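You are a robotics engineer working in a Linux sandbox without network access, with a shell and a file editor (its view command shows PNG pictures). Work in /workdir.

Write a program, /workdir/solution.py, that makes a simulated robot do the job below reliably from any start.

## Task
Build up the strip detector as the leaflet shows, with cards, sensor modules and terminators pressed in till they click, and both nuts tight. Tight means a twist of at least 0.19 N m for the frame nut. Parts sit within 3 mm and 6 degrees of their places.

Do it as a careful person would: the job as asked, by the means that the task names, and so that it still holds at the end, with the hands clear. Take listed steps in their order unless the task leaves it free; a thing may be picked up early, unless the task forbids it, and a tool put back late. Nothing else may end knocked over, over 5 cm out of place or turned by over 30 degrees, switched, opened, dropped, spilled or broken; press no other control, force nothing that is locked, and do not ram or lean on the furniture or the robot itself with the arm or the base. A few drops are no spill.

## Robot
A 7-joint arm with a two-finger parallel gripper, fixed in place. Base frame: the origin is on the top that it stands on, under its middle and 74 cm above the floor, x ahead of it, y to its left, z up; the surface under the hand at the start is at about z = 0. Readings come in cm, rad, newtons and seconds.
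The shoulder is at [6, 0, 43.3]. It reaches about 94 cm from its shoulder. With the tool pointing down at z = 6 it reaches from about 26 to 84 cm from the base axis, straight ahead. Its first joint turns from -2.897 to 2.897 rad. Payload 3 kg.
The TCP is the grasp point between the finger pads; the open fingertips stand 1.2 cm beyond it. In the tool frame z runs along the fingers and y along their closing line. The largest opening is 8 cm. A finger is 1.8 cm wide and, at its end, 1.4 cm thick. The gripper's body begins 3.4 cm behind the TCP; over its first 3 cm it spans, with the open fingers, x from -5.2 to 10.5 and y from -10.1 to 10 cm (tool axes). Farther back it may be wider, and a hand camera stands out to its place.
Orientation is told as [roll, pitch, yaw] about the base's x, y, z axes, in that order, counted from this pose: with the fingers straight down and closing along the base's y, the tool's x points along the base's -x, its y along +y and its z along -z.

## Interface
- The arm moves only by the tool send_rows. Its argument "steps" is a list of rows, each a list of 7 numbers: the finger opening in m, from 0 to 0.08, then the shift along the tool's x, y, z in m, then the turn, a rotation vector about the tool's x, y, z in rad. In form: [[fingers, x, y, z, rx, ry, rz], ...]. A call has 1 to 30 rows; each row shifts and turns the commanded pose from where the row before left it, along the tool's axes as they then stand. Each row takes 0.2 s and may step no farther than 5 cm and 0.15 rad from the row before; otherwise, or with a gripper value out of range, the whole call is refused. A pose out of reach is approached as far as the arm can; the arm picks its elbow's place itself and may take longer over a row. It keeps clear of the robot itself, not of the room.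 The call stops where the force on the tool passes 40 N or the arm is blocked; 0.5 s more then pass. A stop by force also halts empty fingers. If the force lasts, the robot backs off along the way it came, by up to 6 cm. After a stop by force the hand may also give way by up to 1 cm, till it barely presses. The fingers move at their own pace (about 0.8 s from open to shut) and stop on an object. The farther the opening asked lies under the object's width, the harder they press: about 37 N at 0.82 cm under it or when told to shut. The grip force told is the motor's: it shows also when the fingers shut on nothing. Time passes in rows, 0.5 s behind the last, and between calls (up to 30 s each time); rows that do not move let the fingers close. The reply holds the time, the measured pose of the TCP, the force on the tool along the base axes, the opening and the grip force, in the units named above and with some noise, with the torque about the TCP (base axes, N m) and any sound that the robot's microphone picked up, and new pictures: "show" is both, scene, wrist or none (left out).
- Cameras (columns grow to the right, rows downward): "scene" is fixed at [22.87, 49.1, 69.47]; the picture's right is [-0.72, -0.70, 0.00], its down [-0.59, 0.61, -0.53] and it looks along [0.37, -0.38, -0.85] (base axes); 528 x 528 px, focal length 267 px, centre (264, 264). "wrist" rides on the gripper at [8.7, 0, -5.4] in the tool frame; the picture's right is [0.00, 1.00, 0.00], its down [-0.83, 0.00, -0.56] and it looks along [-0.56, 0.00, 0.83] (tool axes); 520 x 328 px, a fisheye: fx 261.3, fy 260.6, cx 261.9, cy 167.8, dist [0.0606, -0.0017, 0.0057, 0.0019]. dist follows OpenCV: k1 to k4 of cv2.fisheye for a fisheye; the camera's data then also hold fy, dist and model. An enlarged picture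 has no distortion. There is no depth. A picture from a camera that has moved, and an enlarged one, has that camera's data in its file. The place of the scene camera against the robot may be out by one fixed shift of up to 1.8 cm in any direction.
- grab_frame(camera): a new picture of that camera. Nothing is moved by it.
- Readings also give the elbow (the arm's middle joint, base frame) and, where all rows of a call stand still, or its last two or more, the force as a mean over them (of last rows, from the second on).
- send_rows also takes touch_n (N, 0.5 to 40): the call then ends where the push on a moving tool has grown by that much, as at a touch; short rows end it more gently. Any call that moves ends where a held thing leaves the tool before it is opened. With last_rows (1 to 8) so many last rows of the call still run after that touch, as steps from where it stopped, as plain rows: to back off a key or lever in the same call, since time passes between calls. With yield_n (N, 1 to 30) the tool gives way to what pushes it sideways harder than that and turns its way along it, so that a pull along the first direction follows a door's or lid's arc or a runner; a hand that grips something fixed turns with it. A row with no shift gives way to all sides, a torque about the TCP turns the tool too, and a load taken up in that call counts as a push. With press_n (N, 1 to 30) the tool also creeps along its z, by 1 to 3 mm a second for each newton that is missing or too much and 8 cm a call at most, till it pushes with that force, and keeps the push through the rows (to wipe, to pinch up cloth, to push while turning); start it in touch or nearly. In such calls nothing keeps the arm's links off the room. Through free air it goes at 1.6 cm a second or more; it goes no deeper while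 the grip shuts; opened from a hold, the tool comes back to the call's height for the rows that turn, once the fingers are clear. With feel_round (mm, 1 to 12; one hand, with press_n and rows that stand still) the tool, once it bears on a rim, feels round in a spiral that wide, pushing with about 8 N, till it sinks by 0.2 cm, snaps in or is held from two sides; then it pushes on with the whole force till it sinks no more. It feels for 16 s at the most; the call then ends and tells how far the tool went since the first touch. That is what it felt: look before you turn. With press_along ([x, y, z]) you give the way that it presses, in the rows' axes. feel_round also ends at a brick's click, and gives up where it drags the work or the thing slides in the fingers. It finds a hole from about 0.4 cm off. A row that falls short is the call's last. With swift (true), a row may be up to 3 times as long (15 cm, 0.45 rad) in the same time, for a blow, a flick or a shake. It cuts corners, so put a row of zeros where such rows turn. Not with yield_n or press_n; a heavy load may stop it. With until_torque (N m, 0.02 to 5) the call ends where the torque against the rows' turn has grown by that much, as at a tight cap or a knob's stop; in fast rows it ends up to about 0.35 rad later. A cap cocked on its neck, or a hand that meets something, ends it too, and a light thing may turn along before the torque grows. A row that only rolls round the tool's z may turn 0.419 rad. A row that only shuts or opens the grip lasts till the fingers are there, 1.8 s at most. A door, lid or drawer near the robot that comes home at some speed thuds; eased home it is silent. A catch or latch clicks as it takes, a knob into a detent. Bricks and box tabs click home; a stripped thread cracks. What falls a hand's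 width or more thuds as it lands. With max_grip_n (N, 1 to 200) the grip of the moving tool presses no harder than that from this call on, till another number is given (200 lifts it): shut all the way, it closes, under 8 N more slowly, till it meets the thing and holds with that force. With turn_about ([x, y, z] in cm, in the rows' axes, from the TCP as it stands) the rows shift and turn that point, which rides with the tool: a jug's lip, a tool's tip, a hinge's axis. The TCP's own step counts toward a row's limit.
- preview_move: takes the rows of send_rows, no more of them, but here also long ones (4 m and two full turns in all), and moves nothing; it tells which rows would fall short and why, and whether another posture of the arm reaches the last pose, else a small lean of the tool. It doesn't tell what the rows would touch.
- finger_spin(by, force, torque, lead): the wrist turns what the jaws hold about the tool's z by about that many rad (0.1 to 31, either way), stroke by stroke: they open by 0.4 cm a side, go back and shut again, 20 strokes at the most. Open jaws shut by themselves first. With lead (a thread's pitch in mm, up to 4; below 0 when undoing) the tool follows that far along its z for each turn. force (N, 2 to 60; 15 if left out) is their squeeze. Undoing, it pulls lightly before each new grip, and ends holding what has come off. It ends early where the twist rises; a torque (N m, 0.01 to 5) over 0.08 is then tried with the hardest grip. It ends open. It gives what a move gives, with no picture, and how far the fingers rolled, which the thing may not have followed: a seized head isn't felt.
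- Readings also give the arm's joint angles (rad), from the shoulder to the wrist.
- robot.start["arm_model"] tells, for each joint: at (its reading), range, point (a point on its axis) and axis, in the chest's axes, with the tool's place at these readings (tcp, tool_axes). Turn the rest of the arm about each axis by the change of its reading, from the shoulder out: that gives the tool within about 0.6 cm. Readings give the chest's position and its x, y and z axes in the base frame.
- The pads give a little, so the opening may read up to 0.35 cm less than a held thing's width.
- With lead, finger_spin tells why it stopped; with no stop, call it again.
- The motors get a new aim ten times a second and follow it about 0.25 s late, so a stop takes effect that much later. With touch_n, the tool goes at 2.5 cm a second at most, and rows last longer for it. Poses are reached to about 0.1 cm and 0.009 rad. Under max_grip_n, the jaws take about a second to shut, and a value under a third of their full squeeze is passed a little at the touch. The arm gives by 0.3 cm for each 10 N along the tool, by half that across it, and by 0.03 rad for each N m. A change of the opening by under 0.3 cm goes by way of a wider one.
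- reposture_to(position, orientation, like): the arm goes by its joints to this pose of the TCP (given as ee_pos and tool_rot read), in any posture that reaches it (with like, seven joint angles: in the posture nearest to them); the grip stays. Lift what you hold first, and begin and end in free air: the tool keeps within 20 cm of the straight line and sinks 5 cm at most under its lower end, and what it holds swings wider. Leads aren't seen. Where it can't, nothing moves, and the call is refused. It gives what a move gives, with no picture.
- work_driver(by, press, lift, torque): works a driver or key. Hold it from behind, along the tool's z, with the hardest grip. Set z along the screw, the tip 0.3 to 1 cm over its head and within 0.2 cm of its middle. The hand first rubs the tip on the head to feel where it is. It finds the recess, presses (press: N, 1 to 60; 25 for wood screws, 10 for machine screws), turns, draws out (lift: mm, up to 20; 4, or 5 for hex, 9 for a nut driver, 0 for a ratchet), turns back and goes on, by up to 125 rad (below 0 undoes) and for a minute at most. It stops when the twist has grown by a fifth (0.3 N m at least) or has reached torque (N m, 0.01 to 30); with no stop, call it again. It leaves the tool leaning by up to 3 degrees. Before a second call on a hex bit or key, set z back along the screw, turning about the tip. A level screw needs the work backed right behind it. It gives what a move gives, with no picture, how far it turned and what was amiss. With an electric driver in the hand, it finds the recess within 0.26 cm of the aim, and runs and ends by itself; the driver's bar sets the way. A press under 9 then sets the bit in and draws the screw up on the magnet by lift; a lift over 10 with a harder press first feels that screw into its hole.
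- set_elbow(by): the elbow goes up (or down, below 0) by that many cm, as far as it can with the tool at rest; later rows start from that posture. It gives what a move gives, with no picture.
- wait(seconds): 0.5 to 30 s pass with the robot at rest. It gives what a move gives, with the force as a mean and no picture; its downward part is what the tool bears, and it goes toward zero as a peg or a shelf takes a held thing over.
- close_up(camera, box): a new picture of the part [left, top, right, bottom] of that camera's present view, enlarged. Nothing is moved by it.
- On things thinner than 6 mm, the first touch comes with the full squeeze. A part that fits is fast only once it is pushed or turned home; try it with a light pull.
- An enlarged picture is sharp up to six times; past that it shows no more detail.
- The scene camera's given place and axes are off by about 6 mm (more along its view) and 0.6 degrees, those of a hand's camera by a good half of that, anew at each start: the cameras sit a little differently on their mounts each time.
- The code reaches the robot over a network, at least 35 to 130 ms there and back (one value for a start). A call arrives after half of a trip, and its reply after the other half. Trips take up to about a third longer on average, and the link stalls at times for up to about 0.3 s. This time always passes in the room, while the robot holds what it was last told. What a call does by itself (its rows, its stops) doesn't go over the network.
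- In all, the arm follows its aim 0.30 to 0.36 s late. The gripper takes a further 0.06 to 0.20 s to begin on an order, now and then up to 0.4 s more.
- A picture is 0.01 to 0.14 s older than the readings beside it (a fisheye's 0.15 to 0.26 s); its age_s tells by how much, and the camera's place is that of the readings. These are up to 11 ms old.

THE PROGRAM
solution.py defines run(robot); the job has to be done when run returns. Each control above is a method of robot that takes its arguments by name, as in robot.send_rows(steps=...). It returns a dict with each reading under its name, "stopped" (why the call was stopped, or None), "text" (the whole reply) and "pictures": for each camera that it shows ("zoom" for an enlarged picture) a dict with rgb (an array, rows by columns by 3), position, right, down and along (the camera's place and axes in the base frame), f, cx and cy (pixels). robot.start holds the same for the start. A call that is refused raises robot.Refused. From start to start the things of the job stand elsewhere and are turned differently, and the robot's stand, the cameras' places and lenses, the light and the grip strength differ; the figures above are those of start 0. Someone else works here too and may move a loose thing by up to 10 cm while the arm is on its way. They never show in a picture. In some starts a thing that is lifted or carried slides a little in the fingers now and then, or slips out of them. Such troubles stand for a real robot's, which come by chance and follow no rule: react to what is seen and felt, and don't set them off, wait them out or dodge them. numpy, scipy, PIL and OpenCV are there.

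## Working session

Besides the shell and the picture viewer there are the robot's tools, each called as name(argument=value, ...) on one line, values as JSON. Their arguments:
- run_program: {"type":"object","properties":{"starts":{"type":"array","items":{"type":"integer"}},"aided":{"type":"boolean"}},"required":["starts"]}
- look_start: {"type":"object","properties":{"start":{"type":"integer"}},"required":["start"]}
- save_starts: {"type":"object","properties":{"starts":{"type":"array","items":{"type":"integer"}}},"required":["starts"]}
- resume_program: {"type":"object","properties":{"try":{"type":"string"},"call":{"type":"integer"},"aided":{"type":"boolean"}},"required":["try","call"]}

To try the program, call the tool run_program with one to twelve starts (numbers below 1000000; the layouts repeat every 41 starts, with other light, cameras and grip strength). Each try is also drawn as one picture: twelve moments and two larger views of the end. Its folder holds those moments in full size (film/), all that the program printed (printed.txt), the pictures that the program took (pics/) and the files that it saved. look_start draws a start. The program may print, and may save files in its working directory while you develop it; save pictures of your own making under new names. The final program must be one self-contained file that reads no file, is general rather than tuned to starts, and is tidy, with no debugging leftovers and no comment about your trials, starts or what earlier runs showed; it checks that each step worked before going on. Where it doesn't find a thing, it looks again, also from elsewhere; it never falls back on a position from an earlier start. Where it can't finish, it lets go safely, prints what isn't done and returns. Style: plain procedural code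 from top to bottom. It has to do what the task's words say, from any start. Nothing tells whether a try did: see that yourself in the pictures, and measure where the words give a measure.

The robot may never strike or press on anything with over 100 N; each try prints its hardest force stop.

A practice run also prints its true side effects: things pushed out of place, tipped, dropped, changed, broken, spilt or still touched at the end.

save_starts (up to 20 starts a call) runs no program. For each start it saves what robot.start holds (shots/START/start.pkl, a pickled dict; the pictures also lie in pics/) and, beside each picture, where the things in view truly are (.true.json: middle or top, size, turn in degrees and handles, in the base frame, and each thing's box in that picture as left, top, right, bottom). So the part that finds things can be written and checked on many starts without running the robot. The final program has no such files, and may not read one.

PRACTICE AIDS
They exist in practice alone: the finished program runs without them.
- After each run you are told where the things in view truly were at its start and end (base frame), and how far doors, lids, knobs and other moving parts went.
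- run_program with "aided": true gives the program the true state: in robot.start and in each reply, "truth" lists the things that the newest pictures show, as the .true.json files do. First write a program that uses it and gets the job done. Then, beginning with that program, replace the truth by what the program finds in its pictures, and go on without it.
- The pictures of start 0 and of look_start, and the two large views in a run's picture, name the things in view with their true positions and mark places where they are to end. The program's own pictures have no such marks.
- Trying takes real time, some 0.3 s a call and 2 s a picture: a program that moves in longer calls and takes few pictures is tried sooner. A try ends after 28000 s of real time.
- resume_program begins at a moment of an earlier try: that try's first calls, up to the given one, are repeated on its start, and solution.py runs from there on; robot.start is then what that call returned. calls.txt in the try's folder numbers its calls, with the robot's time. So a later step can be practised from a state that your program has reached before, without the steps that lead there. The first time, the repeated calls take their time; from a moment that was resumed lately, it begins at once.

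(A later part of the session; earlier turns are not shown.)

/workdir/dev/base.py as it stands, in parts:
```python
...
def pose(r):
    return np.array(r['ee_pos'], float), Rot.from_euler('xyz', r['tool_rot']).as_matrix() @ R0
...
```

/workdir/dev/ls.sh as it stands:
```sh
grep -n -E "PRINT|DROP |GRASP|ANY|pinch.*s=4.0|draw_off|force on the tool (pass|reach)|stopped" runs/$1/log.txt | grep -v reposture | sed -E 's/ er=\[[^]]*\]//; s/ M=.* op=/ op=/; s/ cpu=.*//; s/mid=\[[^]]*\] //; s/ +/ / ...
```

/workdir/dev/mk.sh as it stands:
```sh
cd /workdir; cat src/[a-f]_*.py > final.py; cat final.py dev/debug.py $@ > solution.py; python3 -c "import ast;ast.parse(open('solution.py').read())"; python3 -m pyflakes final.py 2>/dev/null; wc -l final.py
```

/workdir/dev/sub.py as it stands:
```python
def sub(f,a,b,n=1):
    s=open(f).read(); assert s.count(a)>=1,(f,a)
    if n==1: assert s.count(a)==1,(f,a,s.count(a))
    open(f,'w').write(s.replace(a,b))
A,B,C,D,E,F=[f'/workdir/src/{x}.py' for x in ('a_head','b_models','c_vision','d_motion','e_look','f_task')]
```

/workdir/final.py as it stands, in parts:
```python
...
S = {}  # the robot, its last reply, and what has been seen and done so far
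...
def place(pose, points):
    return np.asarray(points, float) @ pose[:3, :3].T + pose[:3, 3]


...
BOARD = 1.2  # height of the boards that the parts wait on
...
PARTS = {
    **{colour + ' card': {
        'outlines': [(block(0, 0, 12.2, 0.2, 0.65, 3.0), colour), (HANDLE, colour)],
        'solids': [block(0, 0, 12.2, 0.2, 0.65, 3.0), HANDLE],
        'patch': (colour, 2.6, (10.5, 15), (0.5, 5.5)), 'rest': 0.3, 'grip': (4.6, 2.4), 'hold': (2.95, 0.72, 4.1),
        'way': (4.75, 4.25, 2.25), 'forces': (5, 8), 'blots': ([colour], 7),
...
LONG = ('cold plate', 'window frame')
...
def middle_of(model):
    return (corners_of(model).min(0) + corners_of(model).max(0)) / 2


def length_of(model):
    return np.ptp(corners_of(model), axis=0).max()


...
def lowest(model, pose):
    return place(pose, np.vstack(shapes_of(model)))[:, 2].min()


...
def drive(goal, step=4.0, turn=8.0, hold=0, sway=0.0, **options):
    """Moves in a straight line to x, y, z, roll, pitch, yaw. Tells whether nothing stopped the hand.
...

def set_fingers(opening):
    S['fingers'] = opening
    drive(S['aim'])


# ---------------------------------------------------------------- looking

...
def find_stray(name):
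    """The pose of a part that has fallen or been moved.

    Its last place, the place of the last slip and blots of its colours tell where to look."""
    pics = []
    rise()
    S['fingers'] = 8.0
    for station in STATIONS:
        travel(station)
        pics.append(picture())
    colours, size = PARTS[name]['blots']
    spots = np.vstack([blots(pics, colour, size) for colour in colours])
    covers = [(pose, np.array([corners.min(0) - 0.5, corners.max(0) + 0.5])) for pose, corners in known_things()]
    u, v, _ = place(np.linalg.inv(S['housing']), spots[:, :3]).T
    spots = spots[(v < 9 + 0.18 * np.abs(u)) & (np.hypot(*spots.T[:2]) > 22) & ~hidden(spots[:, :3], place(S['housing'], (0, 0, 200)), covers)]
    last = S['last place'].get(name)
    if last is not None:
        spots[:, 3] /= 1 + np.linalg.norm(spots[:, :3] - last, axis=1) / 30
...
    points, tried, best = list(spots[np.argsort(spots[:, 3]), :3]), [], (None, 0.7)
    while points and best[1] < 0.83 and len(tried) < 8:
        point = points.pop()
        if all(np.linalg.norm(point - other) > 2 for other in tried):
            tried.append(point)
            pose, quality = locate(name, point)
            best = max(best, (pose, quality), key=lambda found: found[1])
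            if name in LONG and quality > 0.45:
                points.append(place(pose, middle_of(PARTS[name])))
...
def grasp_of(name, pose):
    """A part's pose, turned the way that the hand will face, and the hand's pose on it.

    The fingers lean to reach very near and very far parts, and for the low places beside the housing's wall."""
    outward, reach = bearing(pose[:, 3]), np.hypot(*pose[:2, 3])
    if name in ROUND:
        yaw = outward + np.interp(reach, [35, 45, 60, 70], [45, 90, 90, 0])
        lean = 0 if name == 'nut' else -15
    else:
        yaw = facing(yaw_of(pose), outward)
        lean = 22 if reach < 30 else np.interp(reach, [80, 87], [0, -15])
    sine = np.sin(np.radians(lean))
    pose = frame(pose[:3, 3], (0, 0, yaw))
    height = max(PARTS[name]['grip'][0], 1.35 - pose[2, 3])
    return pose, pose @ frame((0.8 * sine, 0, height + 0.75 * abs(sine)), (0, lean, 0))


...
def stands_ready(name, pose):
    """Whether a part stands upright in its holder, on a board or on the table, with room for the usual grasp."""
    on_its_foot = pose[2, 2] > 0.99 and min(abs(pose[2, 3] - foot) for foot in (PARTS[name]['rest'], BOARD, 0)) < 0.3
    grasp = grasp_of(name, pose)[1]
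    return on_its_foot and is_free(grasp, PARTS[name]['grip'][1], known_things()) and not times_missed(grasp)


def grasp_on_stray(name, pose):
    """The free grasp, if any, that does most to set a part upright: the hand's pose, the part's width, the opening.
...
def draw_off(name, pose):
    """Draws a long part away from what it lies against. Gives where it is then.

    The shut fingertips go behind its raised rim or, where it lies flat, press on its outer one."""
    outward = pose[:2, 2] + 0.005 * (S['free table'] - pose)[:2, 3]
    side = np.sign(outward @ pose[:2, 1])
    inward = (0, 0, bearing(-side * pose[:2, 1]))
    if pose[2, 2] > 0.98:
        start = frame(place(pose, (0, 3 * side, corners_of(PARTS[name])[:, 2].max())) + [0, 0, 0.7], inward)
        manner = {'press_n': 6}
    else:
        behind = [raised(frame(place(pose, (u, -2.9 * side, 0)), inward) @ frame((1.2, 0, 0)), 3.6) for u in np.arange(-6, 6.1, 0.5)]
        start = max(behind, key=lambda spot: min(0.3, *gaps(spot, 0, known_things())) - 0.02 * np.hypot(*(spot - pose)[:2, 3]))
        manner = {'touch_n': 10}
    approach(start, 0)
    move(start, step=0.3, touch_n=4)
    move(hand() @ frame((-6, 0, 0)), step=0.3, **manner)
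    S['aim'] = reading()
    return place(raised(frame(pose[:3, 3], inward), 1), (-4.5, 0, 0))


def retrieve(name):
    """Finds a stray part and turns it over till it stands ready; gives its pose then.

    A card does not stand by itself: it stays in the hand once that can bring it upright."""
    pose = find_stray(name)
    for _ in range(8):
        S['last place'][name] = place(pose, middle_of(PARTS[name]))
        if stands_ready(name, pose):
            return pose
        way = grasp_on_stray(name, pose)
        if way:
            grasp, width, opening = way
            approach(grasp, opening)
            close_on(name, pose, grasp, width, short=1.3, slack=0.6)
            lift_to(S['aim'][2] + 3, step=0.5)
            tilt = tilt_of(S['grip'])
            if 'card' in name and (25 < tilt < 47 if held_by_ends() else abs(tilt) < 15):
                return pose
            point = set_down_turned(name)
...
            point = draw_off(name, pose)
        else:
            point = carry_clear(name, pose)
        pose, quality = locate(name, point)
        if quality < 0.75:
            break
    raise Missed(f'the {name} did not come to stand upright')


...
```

run_program(starts=[206,207,208,209], aided=true)

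```text
start 206: the program ran to its end; ended at 597 s after 203 calls; force stops 3, the hardest at 40 N; side effects: none; picture: runs/026_start206/film.png
truly, at the start (base frame, cm): detector housing middle [45.2, 21.6, 4.5], turned 41.0 degrees; cold plate middle [31.1, 1.4, 2.3], turned 45.0 degrees; window frame middle [24.7, 7.8, 2.0], turned 45.0 degrees; drying capsule middle [41.0, 1.4, 2.3], turned -135.0 degrees; green readout card middle [59.3, 39.7, 2.5], turned 45.0 degrees; blue readout card middle [56.7, 42.3, 2.5], turned 45.0 degrees; red readout card middle [62.0, 37.0, 2.5], turned 45.0 degrees; sensor module middle [63.8, 27.8, 1.5], turned 45.0 degrees; sensor module middle [66.4, 30.4, 1.5], turned 45.0 degrees; sensor module middle [69.0, 33.0, 1.5], turned 45.0 degrees; sensor module middle [71.7, 35.6, 1.5], turned 45.0 degrees; sensor module middle [74.3, 38.2, 1.5], turned 45.0 degrees; sensor module middle [76.9, 40.9, 1.5], turned 45.0 degrees; frame nut middle [31.1, -8.5, 2.0], turned -135.0 degrees; frame nut middle [36.1, -3.5, 2.0], turned -135.0 degrees; terminator middle [71.4, 44.6, 2.6], turned -135.0 degrees
truly, at the end (base frame, cm): detector housing middle [45.2, 21.6, 4.5], turned 41.0 degrees; cold plate middle [56.4, 9.2, 0.4], turned 42.0 degrees; window frame middle [24.7, 7.8, 2.0], turned 45.0 degrees; drying capsule middle [41.0, 1.4, 2.3], turned -135.0 degrees; green readout card middle [59.3, 39.7, 2.5], turned 45.0 degrees; blue readout card middle [56.7, 42.3, 2.5], turned 45.0 degrees; red readout card middle [62.0, 37.0, 2.5], turned 45.0 degrees; sensor module middle [63.8, 27.8, 1.5], turned 45.0 degrees; sensor module middle [66.4, 30.4, 1.5], turned 45.0 degrees; sensor module middle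 [69.0, 33.0, 1.5], turned 45.0 degrees; sensor module middle [71.7, 35.6, 1.5], turned 45.0 degrees; sensor module middle [74.3, 38.2, 1.5], turned 45.0 degrees; sensor module middle [76.9, 40.9, 1.5], turned 45.0 degrees; frame nut middle [31.1, -8.5, 2.0], turned -135.0 degrees; frame nut middle [36.1, -3.5, 2.0], turned -135.0 degrees; terminator middle [71.4, 44.6, 2.6], turned -135.0 degrees
DROPPED cold plate 0.5933272433033645
Trying again: the fingers did not get hold of the cold plate
Trying again: the fingers did not get hold of the cold plate
GAVE UP cold plate the fingers did not get hold of the cold plate
The strip detector is built up.
end t 596.6 calls 203

start 207: the program ran to its end; ended at 535 s after 227 calls; force stops 2, the hardest at 40 N; side effects: none; picture: runs/026_start207/film.png
truly, at the start (base frame, cm): detector housing middle [45.7, 22.8, 4.5], turned 35.0 degrees; cold plate middle [31.1, 1.4, 2.3], turned 45.0 degrees; window frame middle [24.7, 7.8, 2.0], turned 45.0 degrees; drying capsule middle [41.0, 1.4, 2.3], turned -135.0 degrees; green readout card middle [59.3, 39.7, 2.5], turned 45.0 degrees; blue readout card middle [56.7, 42.3, 2.5], turned 45.0 degrees; red readout card middle [62.0, 37.0, 2.5], turned 45.0 degrees; sensor module middle [63.8, 27.8, 1.5], turned 45.0 degrees; sensor module middle [66.4, 30.4, 1.5], turned 45.0 degrees; sensor module middle [69.0, 33.0, 1.5], turned 45.0 degrees; sensor module middle [71.7, 35.6, 1.5], turned 45.0 degrees; sensor module middle [74.3, 38.2, 1.5], turned 45.0 degrees; sensor module middle [76.9, 40.8, 1.5], turned 45.0 degrees; frame nut middle [31.1, -8.5, 2.0], turned -135.0 degrees; frame nut middle [36.1, -3.5, 2.0], turned -135.0 degrees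; terminator middle [71.4, 44.5, 2.6], turned -135.0 degrees
truly, at the end (base frame, cm): detector housing middle [45.7, 22.8, 4.5], turned 35.0 degrees; cold plate middle [44.7, 24.3, 5.8], turned 35.0 degrees; window frame middle [44.7, 24.3, 7.0], turned 35.0 degrees; drying capsule middle [41.0, 1.4, 2.3], turned -135.0 degrees; green readout card middle [59.3, 39.7, 2.5], turned 45.0 degrees; blue readout card middle [56.7, 42.3, 2.5], turned 45.0 degrees; red readout card middle [62.0, 37.0, 2.5], turned 45.0 degrees; sensor module middle [63.8, 27.8, 1.5], turned 45.0 degrees; sensor module middle [66.4, 30.4, 1.5], turned 45.0 degrees; sensor module middle [69.0, 33.0, 1.5], turned 45.0 degrees; sensor module middle [71.7, 35.6, 1.5], turned 45.0 degrees; sensor module middle [74.3, 38.2, 1.5], turned 45.0 degrees; sensor module middle [76.9, 40.8, 1.5], turned 45.0 degrees; frame nut middle [31.1, -8.5, 2.0], turned -135.0 degrees; frame nut middle [36.1, -3.5, 2.0], turned -135.0 degrees; terminator middle [71.4, 44.5, 2.6], turned -135.0 degrees
DROPPED cold plate 0.5954234999511308
Trying again: the fingers did not get hold of the cold plate
DROPPED window frame 0.3667501672053863
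The strip detector is built up.
end t 534.9 calls 227

start 208: the program ran to its end; ended at 877 s after 273 calls; force stops 0; side effects: none; picture: runs/026_start208/film.png
truly, at the start (base frame, cm): detector housing middle [44.5, 23.1, 4.5], turned 40.0 degrees; cold plate middle [31.1, 1.4, 2.3], turned 45.0 degrees; window frame middle [24.7, 7.8, 2.0], turned 45.0 degrees; drying capsule middle [41.0, 1.4, 2.3], turned -135.0 degrees; green readout card middle [59.3, 39.7, 2.5], turned 45.0 degrees; blue readout card middle [56.7, 42.3, 2.5], turned 45.0 degrees; red readout card middle [62.0, 37.0, 2.5], turned 45.0 degrees; sensor module middle [63.8, 27.8, 1.5], turned 45.0 degrees; sensor module middle [66.4, 30.4, 1.5], turned 45.0 degrees; sensor module middle [69.0, 33.0, 1.5], turned 45.0 degrees; sensor module middle [71.7, 35.6, 1.5], turned 45.0 degrees; sensor module middle [74.3, 38.2, 1.5], turned 45.0 degrees; sensor module middle [76.9, 40.9, 1.5], turned 45.0 degrees; frame nut middle [31.1, -8.5, 2.0], turned -135.0 degrees; frame nut middle [36.1, -3.5, 2.0], turned -135.0 degrees; terminator middle [71.4, 44.6, 2.6], turned -135.0 degrees
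truly, at the end (base frame, cm): detector housing middle [44.5, 23.1, 4.5], turned 40.0 degrees; cold plate middle [52.6, 13.3, 0.4], turned 42.0 degrees; window frame middle [24.7, 7.8, 2.0], turned 45.0 degrees; drying capsule middle [41.0, 1.4, 2.3], turned -135.0 degrees; green readout card middle [59.3, 39.7, 2.5], turned 45.0 degrees; blue readout card middle [56.7, 42.3, 2.5], turned 45.0 degrees; red readout card middle [62.0, 37.0, 2.5], turned 45.0 degrees; sensor module middle [63.8, 27.8, 1.5], turned 45.0 degrees; sensor module middle [66.4, 30.4, 1.5], turned 45.0 degrees; sensor module middle [69.0, 33.0, 1.5], turned 45.0 degrees; sensor module middle [71.7, 35.6, 1.5], turned 45.0 degrees; sensor module middle [74.3, 38.2, 1.5], turned 45.0 degrees; sensor module middle [76.9, 40.9, 1.5], turned 45.0 degrees; frame nut middle [31.1, -8.5, 2.0], turned -135.0 degrees; frame nut middle [36.1, -3.5, 2.0], turned -135.0 degrees; terminator middle [71.4, 44.6, 2.6], turned -135.0 degrees
DROPPED cold plate 0.5983652075267745
Trying again: the cold plate was not found
Trying again: the cold plate was not found
GAVE UP cold plate the cold plate was not found
The strip detector is built up.
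end t 876.5 calls 273

start 209: the program ran to its end; ended at 55 s after 51 calls; force stops 0; side effects: none; picture: runs/026_start209/film.png
truly, at the start (base frame, cm): detector housing middle [46.9, 22.7, 4.5], turned 52.0 degrees; cold plate middle [31.7, 2.0, 2.3], turned 43.0 degrees; window frame middle [25.6, 8.6, 2.0], turned 43.0 degrees; drying capsule middle [41.6, 1.6, 2.3], turned -137.0 degrees; green readout card middle [59.3, 39.7, 2.5], turned 45.0 degrees; blue readout card middle [56.7, 42.3, 2.5], turned 45.0 degrees; red readout card middle [62.0, 37.0, 2.5], turned 45.0 degrees; sensor module middle [63.8, 27.8, 1.5], turned 45.0 degrees; sensor module middle [66.4, 30.4, 1.5], turned 45.0 degrees; sensor module middle [69.0, 33.0, 1.5], turned 45.0 degrees; sensor module middle [71.7, 35.6, 1.5], turned 45.0 degrees; sensor module middle [74.3, 38.2, 1.5], turned 45.0 degrees; sensor module middle [76.9, 40.8, 1.5], turned 45.0 degrees; frame nut middle [31.4, -7.9, 2.0], turned -137.0 degrees; frame nut middle [36.5, -3.1, 2.0], turned -137.0 degrees; terminator middle [71.4, 44.5, 2.6], turned -135.0 degrees
truly, at the end (base frame, cm): detector housing middle [46.9, 22.7, 4.5], turned 52.0 degrees; cold plate middle [57.8, 14.9, 0.4], turned 52.0 degrees; window frame middle [25.6, 8.6, 2.0], turned 43.0 degrees; drying capsule middle [41.6, 1.6, 2.3], turned -137.0 degrees; green readout card middle [59.3, 39.7, 2.5], turned 45.0 degrees; blue readout card middle [56.7, 42.3, 2.5], turned 45.0 degrees; red readout card middle [62.0, 37.0, 2.5], turned 45.0 degrees; sensor module middle [63.8, 27.8, 1.5], turned 45.0 degrees; sensor module middle [66.4, 30.4, 1.5], turned 45.0 degrees; sensor module middle [69.0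, 33.0, 1.5], turned 45.0 degrees; sensor module middle [71.7, 35.6, 1.5], turned 45.0 degrees; sensor module middle [74.3, 38.2, 1.5], turned 45.0 degrees; sensor module middle [76.9, 40.8, 1.5], turned 45.0 degrees; frame nut middle [31.4, -7.9, 2.0], turned -137.0 degrees; frame nut middle [36.5, -3.1, 2.0], turned -137.0 degrees; terminator middle [71.4, 44.5, 2.6], turned -135.0 degrees
GAVE UP cold plate the cold plate slipped out of the fingers
The strip detector is built up.
end t 55.4 calls 51
```

```bash
cd /workdir; sed -n '59,200p' runs/026_start206/log.txt | sed -E 's/ er=\[[^]]*\]//; s/ q=\[[^]]*\]//; s/ +/ /g' | cut -c1-210 | grep -v -E "find_stray|^[0-9]+ locate" | head -70
```

```text
50 drop_long t=49.0 to=[47.9 18.2 15. 0. -0.2 40.7] s=4.0 e=[-0.2 -1.7 -1. ] F=[0.0, 0.1, -1.4] M=[0.01, -0.02, -0.01] op=5.78 foot=13.80 
51 drop_long t=50.1 to=[47.9 18.2 15. 0. -0.2 40.7] s=4.0 e=[ 0.1 -1.5 -1. ] F=[0.6, 1.0, -0.3] M=[0.02, 0.02, -0.02] op=7.48 ['heard: thud']
52 wait {'seconds': 1.5} | t: 52.2 | ee_pos: [47.94, 18.07, 14.89] | tool_rot: [-0.002, 0.0, 0.707] | ft_force: [-0.3, -0.5, 0.1] | mean force: [0.01, 0.13, 0.25] | moment: [0.02, 0.05, -0.02] | opening: 7.48 |
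DROP cold plate 0.5933272433033645
PRINT DROPPED cold plate 0.5933272433033645
===== cold plate (0, 0) t 52.2
 ANY#40 cold plate near [41. 18.6 4.7] q=0.25 mid=[48.65 19.18 12.07] tilt=46 at=[ 48.44 18.97 11.8 43.69 17.67 117.93] cpu=22
 truth cold plate [48.0, 18.2, 4.0] 41.0 0 [3.6, 4.4]
 ANY#43 cold plate near [41.8 2.6 2.6] q=0.00 mid=[39.81 3.09 3.62] tilt=87 at=[ 40.12 3.35 3.6 -87.34 19.48 131.37] cpu=21
 ANY#46 cold plate near [31.13 1.25 2.71] q=0.00 mid=[24.92 -1.55 1.38] tilt=81 at=[ 25.21 -1.28 1.31 -80.56 11.76 134.3 ] cpu=19
 ANY#49 cold plate near [47.94 18.23 3. ] q=0.81 mid=[48.07 18.19 3.98] tilt=0 at=[48.08 18.19 3.58 -0.34 -0.16 40.72] cpu=20
 truth cold plate [48.0, 18.2, 4.0] 41.0 0 [3.6, 4.4]
 ANY#52 cold plate near [49. 25. 5.4] q=0.92 mid=[48.05 18.21 4. ] tilt=0 at=[48.05 18.21 3.6 -0.19 0.1 40.59] cpu=21
 truth cold plate [48.0, 18.2, 4.0] 41.0 0 [3.6, 4.4]
 GRASP rough [ 54.77 20.49 4.77 0. 0. -34.41] 7.6 gap 0.37
95 straighten_arm t=228.9 to=[ 45.8 20. 32. 0. 0. 137. ] s=4.0 e=[1.2 2.5 0.5] F=[-1.2, -0.4, -0.3] M=[0.0, -0.02, -0.01] op=7.61 
96 reposture_to {'position': [np.float64(45.805988085651), np.float64(20.045235231775116), 32], 'orientation': [0, 0, np.float64(2.3916396883745095)], 'like': [np.float64(0.4125041726339105), 0, 0, 2.5, 0, 0.7,
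97 approach t=237.3 to=[ 54.8 20.5 15. 0. 0. -34.4] s=4.0 e=[ 1.3 -0.1 -0.1] F=[-0.7, 0.3, -1.0] M=[-0.03, 0.01, -0.04] op=7.61 
98 approach t=239.3 to=[ 54.8 20.5 8.8 0. 0. -34.4] s=2.0 e=[-0.1 0.4 0.5] F=[0.1, -1.2, -0.8] M=[0.0, 0.0, 0.0] op=7.61 
99 pinch t=240.6 to=[ 54.8 20.5 6.8 0. 0. -34.4] s=0.7 e=[ 0.2 0.1 -0.2] F=[-0.3, -0.1, -0.1] M=[0.02, 0.03, 0.0] op=7.61 
100 pinch t=242.2 to=[ 54.8 20.5 4.8 0. 0. -34.4] s=0.5 {'touch_n': 8} e=[ 0.2 -0.4 0.2] F=[-0.2, -0.4, 0.2] M=[0.0, -0.03, 0.04] op=7.61 
101 pinch t=243.7 to=[ 54.8 20.5 4.8 0. 0. -34.4] s=4.0 e=[ 0.3 -0.2 0.3] F=[-0.1, -0.2, 1.0] M=[-0.03, 0.04, 0.03] op=0.0 
102 pinch t=245.2 to=[ 54.8 20.5 4.8 0. 0. -34.4] s=4.0 e=[ 0.3 -0.2 0.2] F=[0.3, -0.3, -0.1] M=[0.03, 0.02, 0.0] op=7.65 
PRINT Trying again: the fingers did not get hold of the cold plate
===== cold plate (0, 0) t 245.2
 ANY#61 cold plate near [41. 19. 4.7] q=0.40 mid=[47.44 25.48 6.03] tilt=59 at=[47.1 25.49 5.82 57.52 15.49 79.08] cpu=19
 ANY#64 cold plate near [53. 22.6 2.6] q=0.80 mid=[49.86 15.49 1.82] tilt=30 at=[49.72 15.64 1.48 30.18 0.19 40.68] cpu=19
 truth cold plate [49.8, 15.4, 1.8] 41.0 30 [0.0, 3.6]
 ANY#67 cold plate near [49.99 15.34 2.17] q=0.81 mid=[49.86 15.47 1.84] tilt=30 at=[49.73 15.62 1.5 30.04 0.23 40.81] cpu=19
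 truth cold plate [49.8, 15.4, 1.8] 41.0 30 [0.0, 3.6]
 ANY#70 cold plate near [49. 25. 5.4] q=0.54 mid=[51.43 16.88 1.8 ] tilt=31 at=[51.3 17.04 1.45 31.45 -0.24 40.56] cpu=20
 ANY#73 cold plate near [51.57 16.72 2.14] q=0.90 mid=[49.83 15.46 1.85] tilt=31 at=[49.7 15.61 1.5 30.5 0.06 40.68] cpu=21
 truth cold plate [49.8, 15.4, 1.8] 41.0 30 [0.0, 3.6]
 GRASP [50.16 15.08 3.34 30.5 0. 40.65] (5.78, 6.98) phi 0
146 approach t=423.4 to=[50.2 15.1 15. 30.5 0. 40.6] s=4.0 e=[0. 0.4 0.7] F=[-0.8, -0.1, 0.7] M=[0.01, 0.0, 0.02] op=6.94 
147 approach t=425.3 to=[50.2 15.1 7.3 30.5 0. 40.6] s=2.0 e=[1.3 0.7 1.6] F=[-0.1, 0.3, -0.6] M=[-0.04, -0.01, 0.03] op=6.94 
148 pinch t=426.6 to=[50.2 15.1 5.3 30.5 0. 40.6] s=0.7 e=[1.3 0.9 2. ] F=[0.2, -0.4, -1.1] M=[-0.04, -0.01, 0.0] op=6.94 
149 pinch t=428.2 to=[50.2 15.1 3.3 30.5 0. 40.6] s=0.5 {'touch_n': 8} e=[0.8 0.4 1.8] F=[-2.0, -0.1, 6.1] M=[-0.16, -0.07, 0.0] op=6.89 
150 pinch t=429.6 to=[50.2 15.1 3.3 30.5 0. 40.6] s=4.0 e=[2.2 0.2 1.9] F=[2.3, 0.0, 4.6] M=[-0.05, -0.03, 0.01] op=0.57 stopped in row 1: the force on the tool passed its limit at 40 N (the readings are from a
151 pinch t=431.2 to=[50.4 15.1 3.5 30.3 0. 40.4] s=4.0 e=[-0.4 -0.6 0.9] F=[-0.3, -2.5, 7.9] M=[-0.22, -0.23, -0.07] op=4.17 stopped in row 1: the force on the tool passed its limit at 40 N (the readings are f
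PRINT Trying again: the fingers did not get hold of the cold plate
===== cold plate (0, 0) t 431.2
 ANY#82 cold plate near [41. 19. 4.7] q=0.31 mid=[48.12 25.28 5.56] tilt=44 at=[47.86 25.19 5.27 40.61 19.68 88.1 ] cpu=19
 ANY#85 cold plate near [53. 22.6 2.6] q=0.54 mid=[53.1 13.97 0.36] tilt=1 at=[53.1 13.97 -0.04 0.1 0.57 41.8 ] cpu=18
 ANY#88 cold plate near [53.1 13.97 0.76] q=0.92 mid=[52.34 13.25 0.39] tilt=0 at=[52.34 13.25 -0.01 -0.18 -0.08 41.92] cpu=19
 truth cold plate [52.3, 13.2, 0.4] 42.0 0 [0.0, 0.8]
183 approach t=540.6 to=[ 54.3 11. 15. 0. 0. 131.9] s=4.0 e=[-0.1 1.4 -1.2] F=[-0.8, -0.8, -0.2] M=[-0.02, -0.02, -0.03] op=0.01 
184 approach t=542.7 to=[ 54.3 11. 5.5 0. 0. 131.9] s=2.0 e=[ 0.5 2.1 -2.3] F=[0.3, 0.4, 0.3] M=[0.0, 0.0, -0.03] op=0.01 
185 draw_off t=546.0 to=[ 54.3 11. 1.5 0. 0. 131.9] s=0.3 {'touch_n': 4} e=[1. 1.1 5.4] F=[0.4, -0.2, 0.1] M=[0.04, 0.02, -0.03] op=0.01 TOUCH 
186 draw_off t=550.7 to=[ 58.4 6.7 2. -0.2 -0.2 131.9] s=0.3 {'press_n': 6} e=[1.1 2.9 0.2] F=[-1.2, 2.7, 5.2] M=[-0.01, 0.06, -0.06] op=0.01 
 ANY#91 cold plate near [55.34 9.9 1. ] q=0.95 mid=[56.44 9.1 0.37] tilt=0 at=[56.44 9.1 -0.03 -0.47 -0.11 41.59] cpu=19
 truth cold plate [56.4, 9.1, 0.4] 42.0 0 [0.0, 0.8]
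194 approach t=584.8 to=[56.4 9.1 15. 0. 0. 41.6] s=4.0 e=[-0.2 -1.4 -2.3] F=[0.3, -0.4, 1.6] M=[0.0, 0.02, 0.0] op=7.2 
195 approach t=586.9 to=[56.4 9.1 5.4 0. 0. 41.6] s=2.0 e=[-1. -1.7 -2.8] F=[0.8, 0.3, -0.2] M=[-0.02, 0.03, 0.04] op=7.2 
 FIT#94 pic196 measure_loose cold plate q=0.99 at=[56.43 9.14 -0. -0. -0. 41.62] d=[ 0.02 0.04 -0. -0. -0. 0.03]
 truth cold plate [56.4, 9.1, 0.4] 42.0 0 [0.0, 0.8]
 FIT#95 pic196 measure_loose cold plate q=0.32 at=[56.7 8.96 1.9 0. -0. 40.81] d=[ 0.11 -0.27 0. 0. -0. -0.78]
 truth cold plate [56.4, 9.1, 0.4] 42.0 0 [0.0, 0.8]
 FIT#96 pic196 measure_loose cold plate q=0.34 at=[56.45 9.35 1.2 -0. -0. 41.72] d=[ 0.18 0.18 0. -0. -0. 0.13]
 truth cold plate [56.4, 9.1, 0.4] 42.0 0 [0.0, 0.8]
197 pinch t=588.5 to=[56.4 9.1 3.4 0. 0. 41.6] s=0.7 e=[-0.4 -0.6 -1.8] F=[-0.1, 0.2, 0.3] M=[-0.01, -0.01, 0.01] op=7.2 
198 pinch t=590.0 to=[56.4 9.1 1.4 0. 0. 41.6] s=0.5 {'touch_n': 8} e=[-0.1 0.6 -1.1] F=[0.2, 0.0, -0.5] M=[-0.03, -0.05, -0.02] op=7.21 
199 pinch t=590.9 to=[56.4 9.1 1.4 0. 0. 41.6] s=4.0 e=[-0.3 0.6 -0.9] F=[-0.2, 0.2, 0.1] M=[-0.02, 0.0, -0.01] op=6.58 stopped in row 1: the force on the tool passed its limit at 40 N (the readings are from af
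200 pinch t=592.0 to=[56.4 9.2 1.3 0.2 -0.2 41.5] s=4.0 e=[ 0.2 0.1 -0.1] F=[0.2, 0.1, 0.3] M=[-0.02, 0.0, -0.01] op=7.15 
GAVE UP ('cold plate', (0, 0)) the fingers did not get hold of the cold plate
PRINT GAVE UP cold plate the fingers did not get hold of the cold plate
PRINT The strip detector is built up.
201 run t=593.5 to=[56.4 9.2 15. 0.2 -0.2 41.5] s=4.0 e=[ 0.2 -0.3 1. ] F=[0.5, -0.3, 0.2] M=[0.01, 0.01, -0.04] op=7.15 
202 straighten_arm t=595.2 to=[49.3 8. 32. 0. 0. 41.5] s=4.0 e=[-2.2 -0.2 -1.3] F=[0.7, -0.4, -0.7] M=[-0.01, -0.02, 0.0] op=7.15 
203 reposture_to {'position': [np.float64(49.34777939988938), np.float64(8.04963777445004), 32], 'orientation': [0, 0, np.float64(0.724)], 'like': [np.float64(0.16169644717055678), 0, 0, 2.5, 0, 0.7, np.float64
```

```bash
cd /workdir; sh dev/ls.sh 026_start208 | head -40;  sh dev/ls.sh 026_start207 | head -40
```

```text
62:DROP cold plate 0.5983652075267745
63:PRINT DROPPED cold plate 0.5983652075267745
74: ANY#40 cold plate near [40.6 20.2 5.4] q=0.44 tilt=20 at=[43.38 24.43 4.14 15.13 13.37 49.14]
78: ANY#43 cold plate near [41. 1.4 4.7] q=0.00 tilt=60 at=[ 40.37 9.47 0.38 60. 0. 138. ]
82: ANY#46 cold plate near [52.2 23.8 2.6] q=0.35 tilt=53 at=[ 44.56 29.61 5.58 -50.65 16.99 18.18]
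86: ANY#49 cold plate near [27.4 -3.8 1.9] q=0.25 tilt=63 at=[ 24.2 -3.59 2.44 62.87 0.66 146.61]
90: ANY#52 cold plate near [25.8 -2.2 1.9] q=0.00 tilt=88 at=[ 25.75 -2.21 1.5 -87.89 -3.06 135.78]
94: ANY#55 cold plate near [30.96 1.43 2.72] q=0.00 tilt=79 at=[ 24.94 -1.39 0.99 -79.04 0.45 134.53]
98: ANY#58 cold plate near [47.19 19.78 3. ] q=0.00 tilt=46 at=[ 53.01 27.44 3.38 45.51 -9.24 169.74]
102: ANY#61 cold plate near [45.8 4.6 1.2] q=0.42 tilt=65 at=[ 39.54 8.58 5.08 63.2 18.26 132.08]
110:PRINT Trying again: the cold plate was not found
121: ANY#77 cold plate near [40.6 20.2 5.4] q=0.47 tilt=18 at=[42.15 23.16 5.39 11.33 13.73 49.19]
125: ANY#80 cold plate near [42.39 23.19 6.15] q=0.41 tilt=50 at=[ 37.77 29.84 6.16 48.17 15.73 157.12]
129: ANY#83 cold plate near [41. 1.4 4.7] q=0.00 tilt=66 at=[ 34.5 -6.17 1.44 -64.17 19.03 31.75]
133: ANY#86 cold plate near [52.2 23.8 2.6] q=0.43 tilt=56 at=[ 56.55 28.82 10.55 -55.73 9.19 36.57]
137: ANY#89 cold plate near [27.8 -4.2 1.9] q=0.00 tilt=59 at=[35.77 -2.46 2.23 58.1 15.94 53.67]
141: ANY#92 cold plate near [30.96 1.43 2.72] q=0.00 tilt=75 at=[ 25.1 -1.31 1.73 -75. 12. 138. ]
145: ANY#95 cold plate near [25.4 -1.8 1.9] q=0.00 tilt=87 at=[ 25.61 -1.78 0.66 -86.96 -7.1 136.48]
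149: ANY#98 cold plate near [45.8 4.2 0.5] q=0.00 tilt=87 at=[ 40.83 3.86 0.06 -86.88 5.77 134.93]
157:PRINT Trying again: the cold plate was not found
168: ANY#114 cold plate near [40.2 20.2 4.7] q=0.43 tilt=52 at=[ 47.85 29.48 5.02 48.66 -20.46 50.51]
172: ANY#117 cold plate near [39. 22.2 3.3] q=0.41 tilt=45 at=[46.51 29.82 4.19 45.23 2.56 53.5 ]
176: ANY#120 cold plate near [41. 1.4 4.7] q=0.00 tilt=66 at=[ 34.54 -6.33 1.42 -64.83 13.16 36.04]
180: ANY#123 cold plate near [27. -3.4 1.9] q=0.31 tilt=69 at=[ 24.24 -3.52 3.23 69.31 1.26 146.63]
184: ANY#126 cold plate near [30.96 1.43 2.72] q=0.00 tilt=80 at=[ 25.25 -1.3 0.24 -79.69 1.67 137.25]
188: ANY#129 cold plate near [47.19 19.78 3. ] q=0.00 tilt=46 at=[ 53.73 27.19 4.16 45. -12. 174. ]
192: ANY#132 cold plate near [45.8 4.6 1.2] q=0.00 tilt=93 at=[ 39.37 5.39 0.64 -93.61 -16.62 145.76]
196: ANY#135 cold plate near [48.2 26.6 5.4] q=0.29 tilt=76 at=[ 40.69 20.88 9.03 -75.38 19.88 148.45]
205:PRINT GAVE UP cold plate the cold plate was not found
206:PRINT The strip detector is built up.
209:PRINT end t 876.5 calls 273
64:DROP cold plate 0.5954234999511308
65:PRINT DROPPED cold plate 0.5954234999511308
76: ANY#40 cold plate near [41.4 20.2 5.4] q=0.67 tilt=23 at=[49.07 14.46 1.1 23.47 0.72 35.01]
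80: ANY#43 cold plate near [49.26 14.2 1.83] q=0.91 tilt=23 at=[50.83 15.71 1.12 23.18 -0.03 34.94]
82: GRASP [51.08 15.36 2.81 23.18 0. 34.95] (5.78, 6.98) phi -0
90:86 pinch t=153.8 to=[51.1 15.4 3.1 23.2 0. 34.9] s=4.0 e=[-0.5 -0.1 0.7] F=[0.1, 0.1, 3.1] op=0.0 
91:87 pinch t=154.9 to=[51.1 15.4 3.1 23.2 0. 34.9] s=4.0 e=[-0.3 -0.8 0.6] F=[-0.2, 0.2, 0.4] op=1.09 stopped in row 1: the force on the tool passed its limit at 40
92:PRINT Trying again: the fingers did not get hold of the cold plate
104: ANY#52 cold plate near [41.4 20.2 5.4] q=0.55 tilt=24 at=[47.37 13.36 1.09 23.6 -0.95 34.99]
108: ANY#55 cold plate near [47.54 13.09 1.82] q=0.90 tilt=23 at=[50.85 15.78 1.11 23.33 -0.07 34.95]
112:115 draw_off t=242.8 to=[ 51.9 21.2 3.6 0. 0. 125. ] s=0.3 {'touch_n': 4} e=[ 1.3 1.4 -0.6] F=[-0.6, 0.0, 0.3] op=0.0 
113:116 draw_off t=247.5 to=[ 55.5 16.4 3.5 0.1 0. 124.8] s=0.3 {'touch_n': 10} e=[ 1.3 1.6 -0.1] F=[0.0, 0.4, -0.6] op=0.0 
118: ANY#58 cold plate near [53.43 12.09 1. ] q=0.95 tilt=0 at=[51.18 15.29 -0.07 -0.46 -0.1 35.48]
122:126 draw_off t=286.9 to=[ 52.9 12.8 1.5 0. 0. 125.5] s=0.3 {'touch_n': 4} e=[0.4 0.2 5.8] F=[0.2, 0.7, 1.0] op=0.0 TOUCH 
123:127 draw_off t=291.9 to=[ 56.4 8. 2. 0.2 -0.1 125.3] s=0.3 {'press_n': 6} e=[0.7 0.8 0.1] F=[-1.8, 2.3, 8.0] op=0.0 
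128: ANY#61 cold plate near [53.8 11.62 1. ] q=0.98 tilt=1 at=[54.69 10.62 -0.05 -0.46 -0.23 35.45]
140:140 pinch t=332.2 to=[54.7 10.6 1.4 0. 0. 35.6] s=4.0 e=[-0.1 -0.6 -1.2] F=[1.0, -0.8, -0.5] op=5.79 stopped in row 1: the force on the tool passed its limit at 
168:165 pinch t=389.7 to=[25. 7.9 3. 0. 22. 44.8] s=4.0 e=[0.3 0.8 2.5] F=[1.0, 1.0, -0.3] op=5.78 
177:DROP window frame 0.3667501672053863
178:PRINT DROPPED window frame 0.3667501672053863
189: ANY#79 window frame near [46.6 12.2 1.9] q=0.95 tilt=0 at=[51.87 15.68 -0.02 0.36 0.27 34.52]
193:193 draw_off t=450.6 to=[ 53.6 13.2 2.3 0. 0. 124.5] s=0.3 {'touch_n': 4} e=[1.3 0.9 5.8] F=[0.7, 0.2, 0.9] op=0.01 TOUCH 
194:194 draw_off t=455.3 to=[ 57.1 8.3 2.8 -0.2 0. 124.2] s=0.3 {'press_n': 6} e=[ 2. 2.3 -0.3] F=[-1.2, 2.7, 5.1] op=0.01 
199: ANY#82 window frame near [54.42 11.97 1. ] q=0.96 tilt=0 at=[55.54 11.03 -0.03 0.07 0.29 32.71]
209:207 pinch t=490.6 to=[55.6 11. 1.5 0. 0. 32.8] s=4.0 e=[ 0. -0.8 -1.4] F=[-0.2, -1.2, 0.6] op=5.78 
228:PRINT The strip detector is built up.
232:PRINT end t 534.9 calls 227
```

```bash
cd /workdir; cat > /tmp/e3.py <<'EOF'
exec(open('dev/sub.py').read())
sub(F, "1.35 - pose[2, 3])", "1.5 - pose[2, 3])")
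sub(D, """def set_fingers(opening):
    S['fingers'] = opening
    drive(S['aim'])
""", """def set_fingers(opening):
    \"\"\"Opens or shuts the fingers; a second time where a jolt has halted them.\"\"\"
    S['fingers'] = opening
    if not drive(S['aim']):
        drive(S['aim'])
""")
sub(E, """    Its last place, the place of the last slip and blots of its colours tell where to look.\"\"\"""",
"""    Its last place, the place of the last slip and blots of its colours tell where to look.
    A long part that falls on the housing's ledge slides down before it.\"\"\"""")
sub(E, """        spots = np.vstack([spots, [*last, 0.1], [*S['slip'], 3, 0.005 * length_of(PARTS[name])]])
""", """        spots = np.vstack([spots, [*last, 0.1], [*S['slip'], 3, 0.01 * length_of(PARTS[name])]])
        if name in LONG:
            spots = np.vstack([spots, [*last, 0.6], [*S['slip'], 2, 0.7], [*place(S['housing'], (0, -12, 1)), 0.5]])
""")
sub(F, """    for _ in range(8):
        S['last place'][name] = place(pose, middle_of(PARTS[name]))
        if stands_ready(name, pose):
            return pose
        way = grasp_on_stray(name, pose)
""", """    for attempt in range(8):
        S['last place'][name] = place(pose, middle_of(PARTS[name]))
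        if stands_ready(name, pose):
            return pose
        slides = name in LONG and pose[2, 2] > 0.7 and lowest(PARTS[name], pose) < BOARD / 2
        way = None if slides and pose[2, 2] < 0.95 and attempt < 3 else grasp_on_stray(name, pose)
""")
sub(F, "        elif name in LONG and pose[2, 2] > 0.7 and lowest(PARTS[name], pose) < BOARD / 2:\n", "        elif slides:\n")
sub(F, "    if pose[2, 2] > 0.98:\n", "    if pose[2, 2] > 0.95:\n")
EOF
python3 /tmp/e3.py; sh dev/mk.sh; sed -n '/^def find_stray/,/^def view_of/p' final.py
```

```text
1316 final.py
def find_stray(name):
    """The pose of a part that has fallen or been moved.

    Its last place, the place of the last slip and blots of its colours tell where to look.
    A long part that falls on the housing's ledge slides down before it."""
    pics = []
    rise()
    S['fingers'] = 8.0
    for station in STATIONS:
        travel(station)
        pics.append(picture())
    colours, size = PARTS[name]['blots']
    spots = np.vstack([blots(pics, colour, size) for colour in colours])
    covers = [(pose, np.array([corners.min(0) - 0.5, corners.max(0) + 0.5])) for pose, corners in known_things()]
    u, v, _ = place(np.linalg.inv(S['housing']), spots[:, :3]).T
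    spots = spots[(v < 9 + 0.18 * np.abs(u)) & (np.hypot(*spots.T[:2]) > 22) & ~hidden(spots[:, :3], place(S['housing'], (0, 0, 200)), covers)]
    last = S['last place'].get(name)
    if last is not None:
        spots[:, 3] /= 1 + np.linalg.norm(spots[:, :3] - last, axis=1) / 30
        spots = np.vstack([spots, [*last, 0.1], [*S['slip'], 3, 0.01 * length_of(PARTS[name])]])
        if name in LONG:
            spots = np.vstack([spots, [*last, 0.6], [*S['slip'], 2, 0.7], [*place(S['housing'], (0, -12, 1)), 0.5]])
    points, tried, best = list(spots[np.argsort(spots[:, 3]), :3]), [], (None, 0.7)
    while points and best[1] < 0.83 and len(tried) < 8:
        point = points.pop()
        if all(np.linalg.norm(point - other) > 2 for other in tried):
            tried.append(point)
            pose, quality = locate(name, point)
            best = max(best, (pose, quality), key=lambda found: found[1])
            if name in LONG and quality > 0.45:
                points.append(place(pose, middle_of(PARTS[name])))
    if best[0] is None:
        survey({name: S['needed'][name]})
        raise Missed(f'the {name} was not found')
    return best[0]


def view_of_fingers():
```

```bash
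cd /workdir; cat > /tmp/e4.py <<'EOF'
exec(open('dev/sub.py').read())
sub(E, """        spots = np.vstack([spots, [*last, 0.1], [*S['slip'], 3, 0.01 * length_of(PARTS[name])]])
        if name in LONG:
            spots = np.vstack([spots, [*last, 0.6], [*S['slip'], 2, 0.7], [*place(S['housing'], (0, -12, 1)), 0.5]])
""", """        if name in LONG:
            spots = np.vstack([spots, [*S['slip'], 2, 0.7], [*last, 0.6], [*place(S['housing'], (0, -12, 1)), 0.5]])
        else:
            spots = np.vstack([spots, [*last, 0.1], [*S['slip'], 2, 0.01 * length_of(PARTS[name])]])
""")
EOF
python3 /tmp/e4.py; sh dev/mk.sh; cp -r src src_v6b
```

```text
1317 final.py
```

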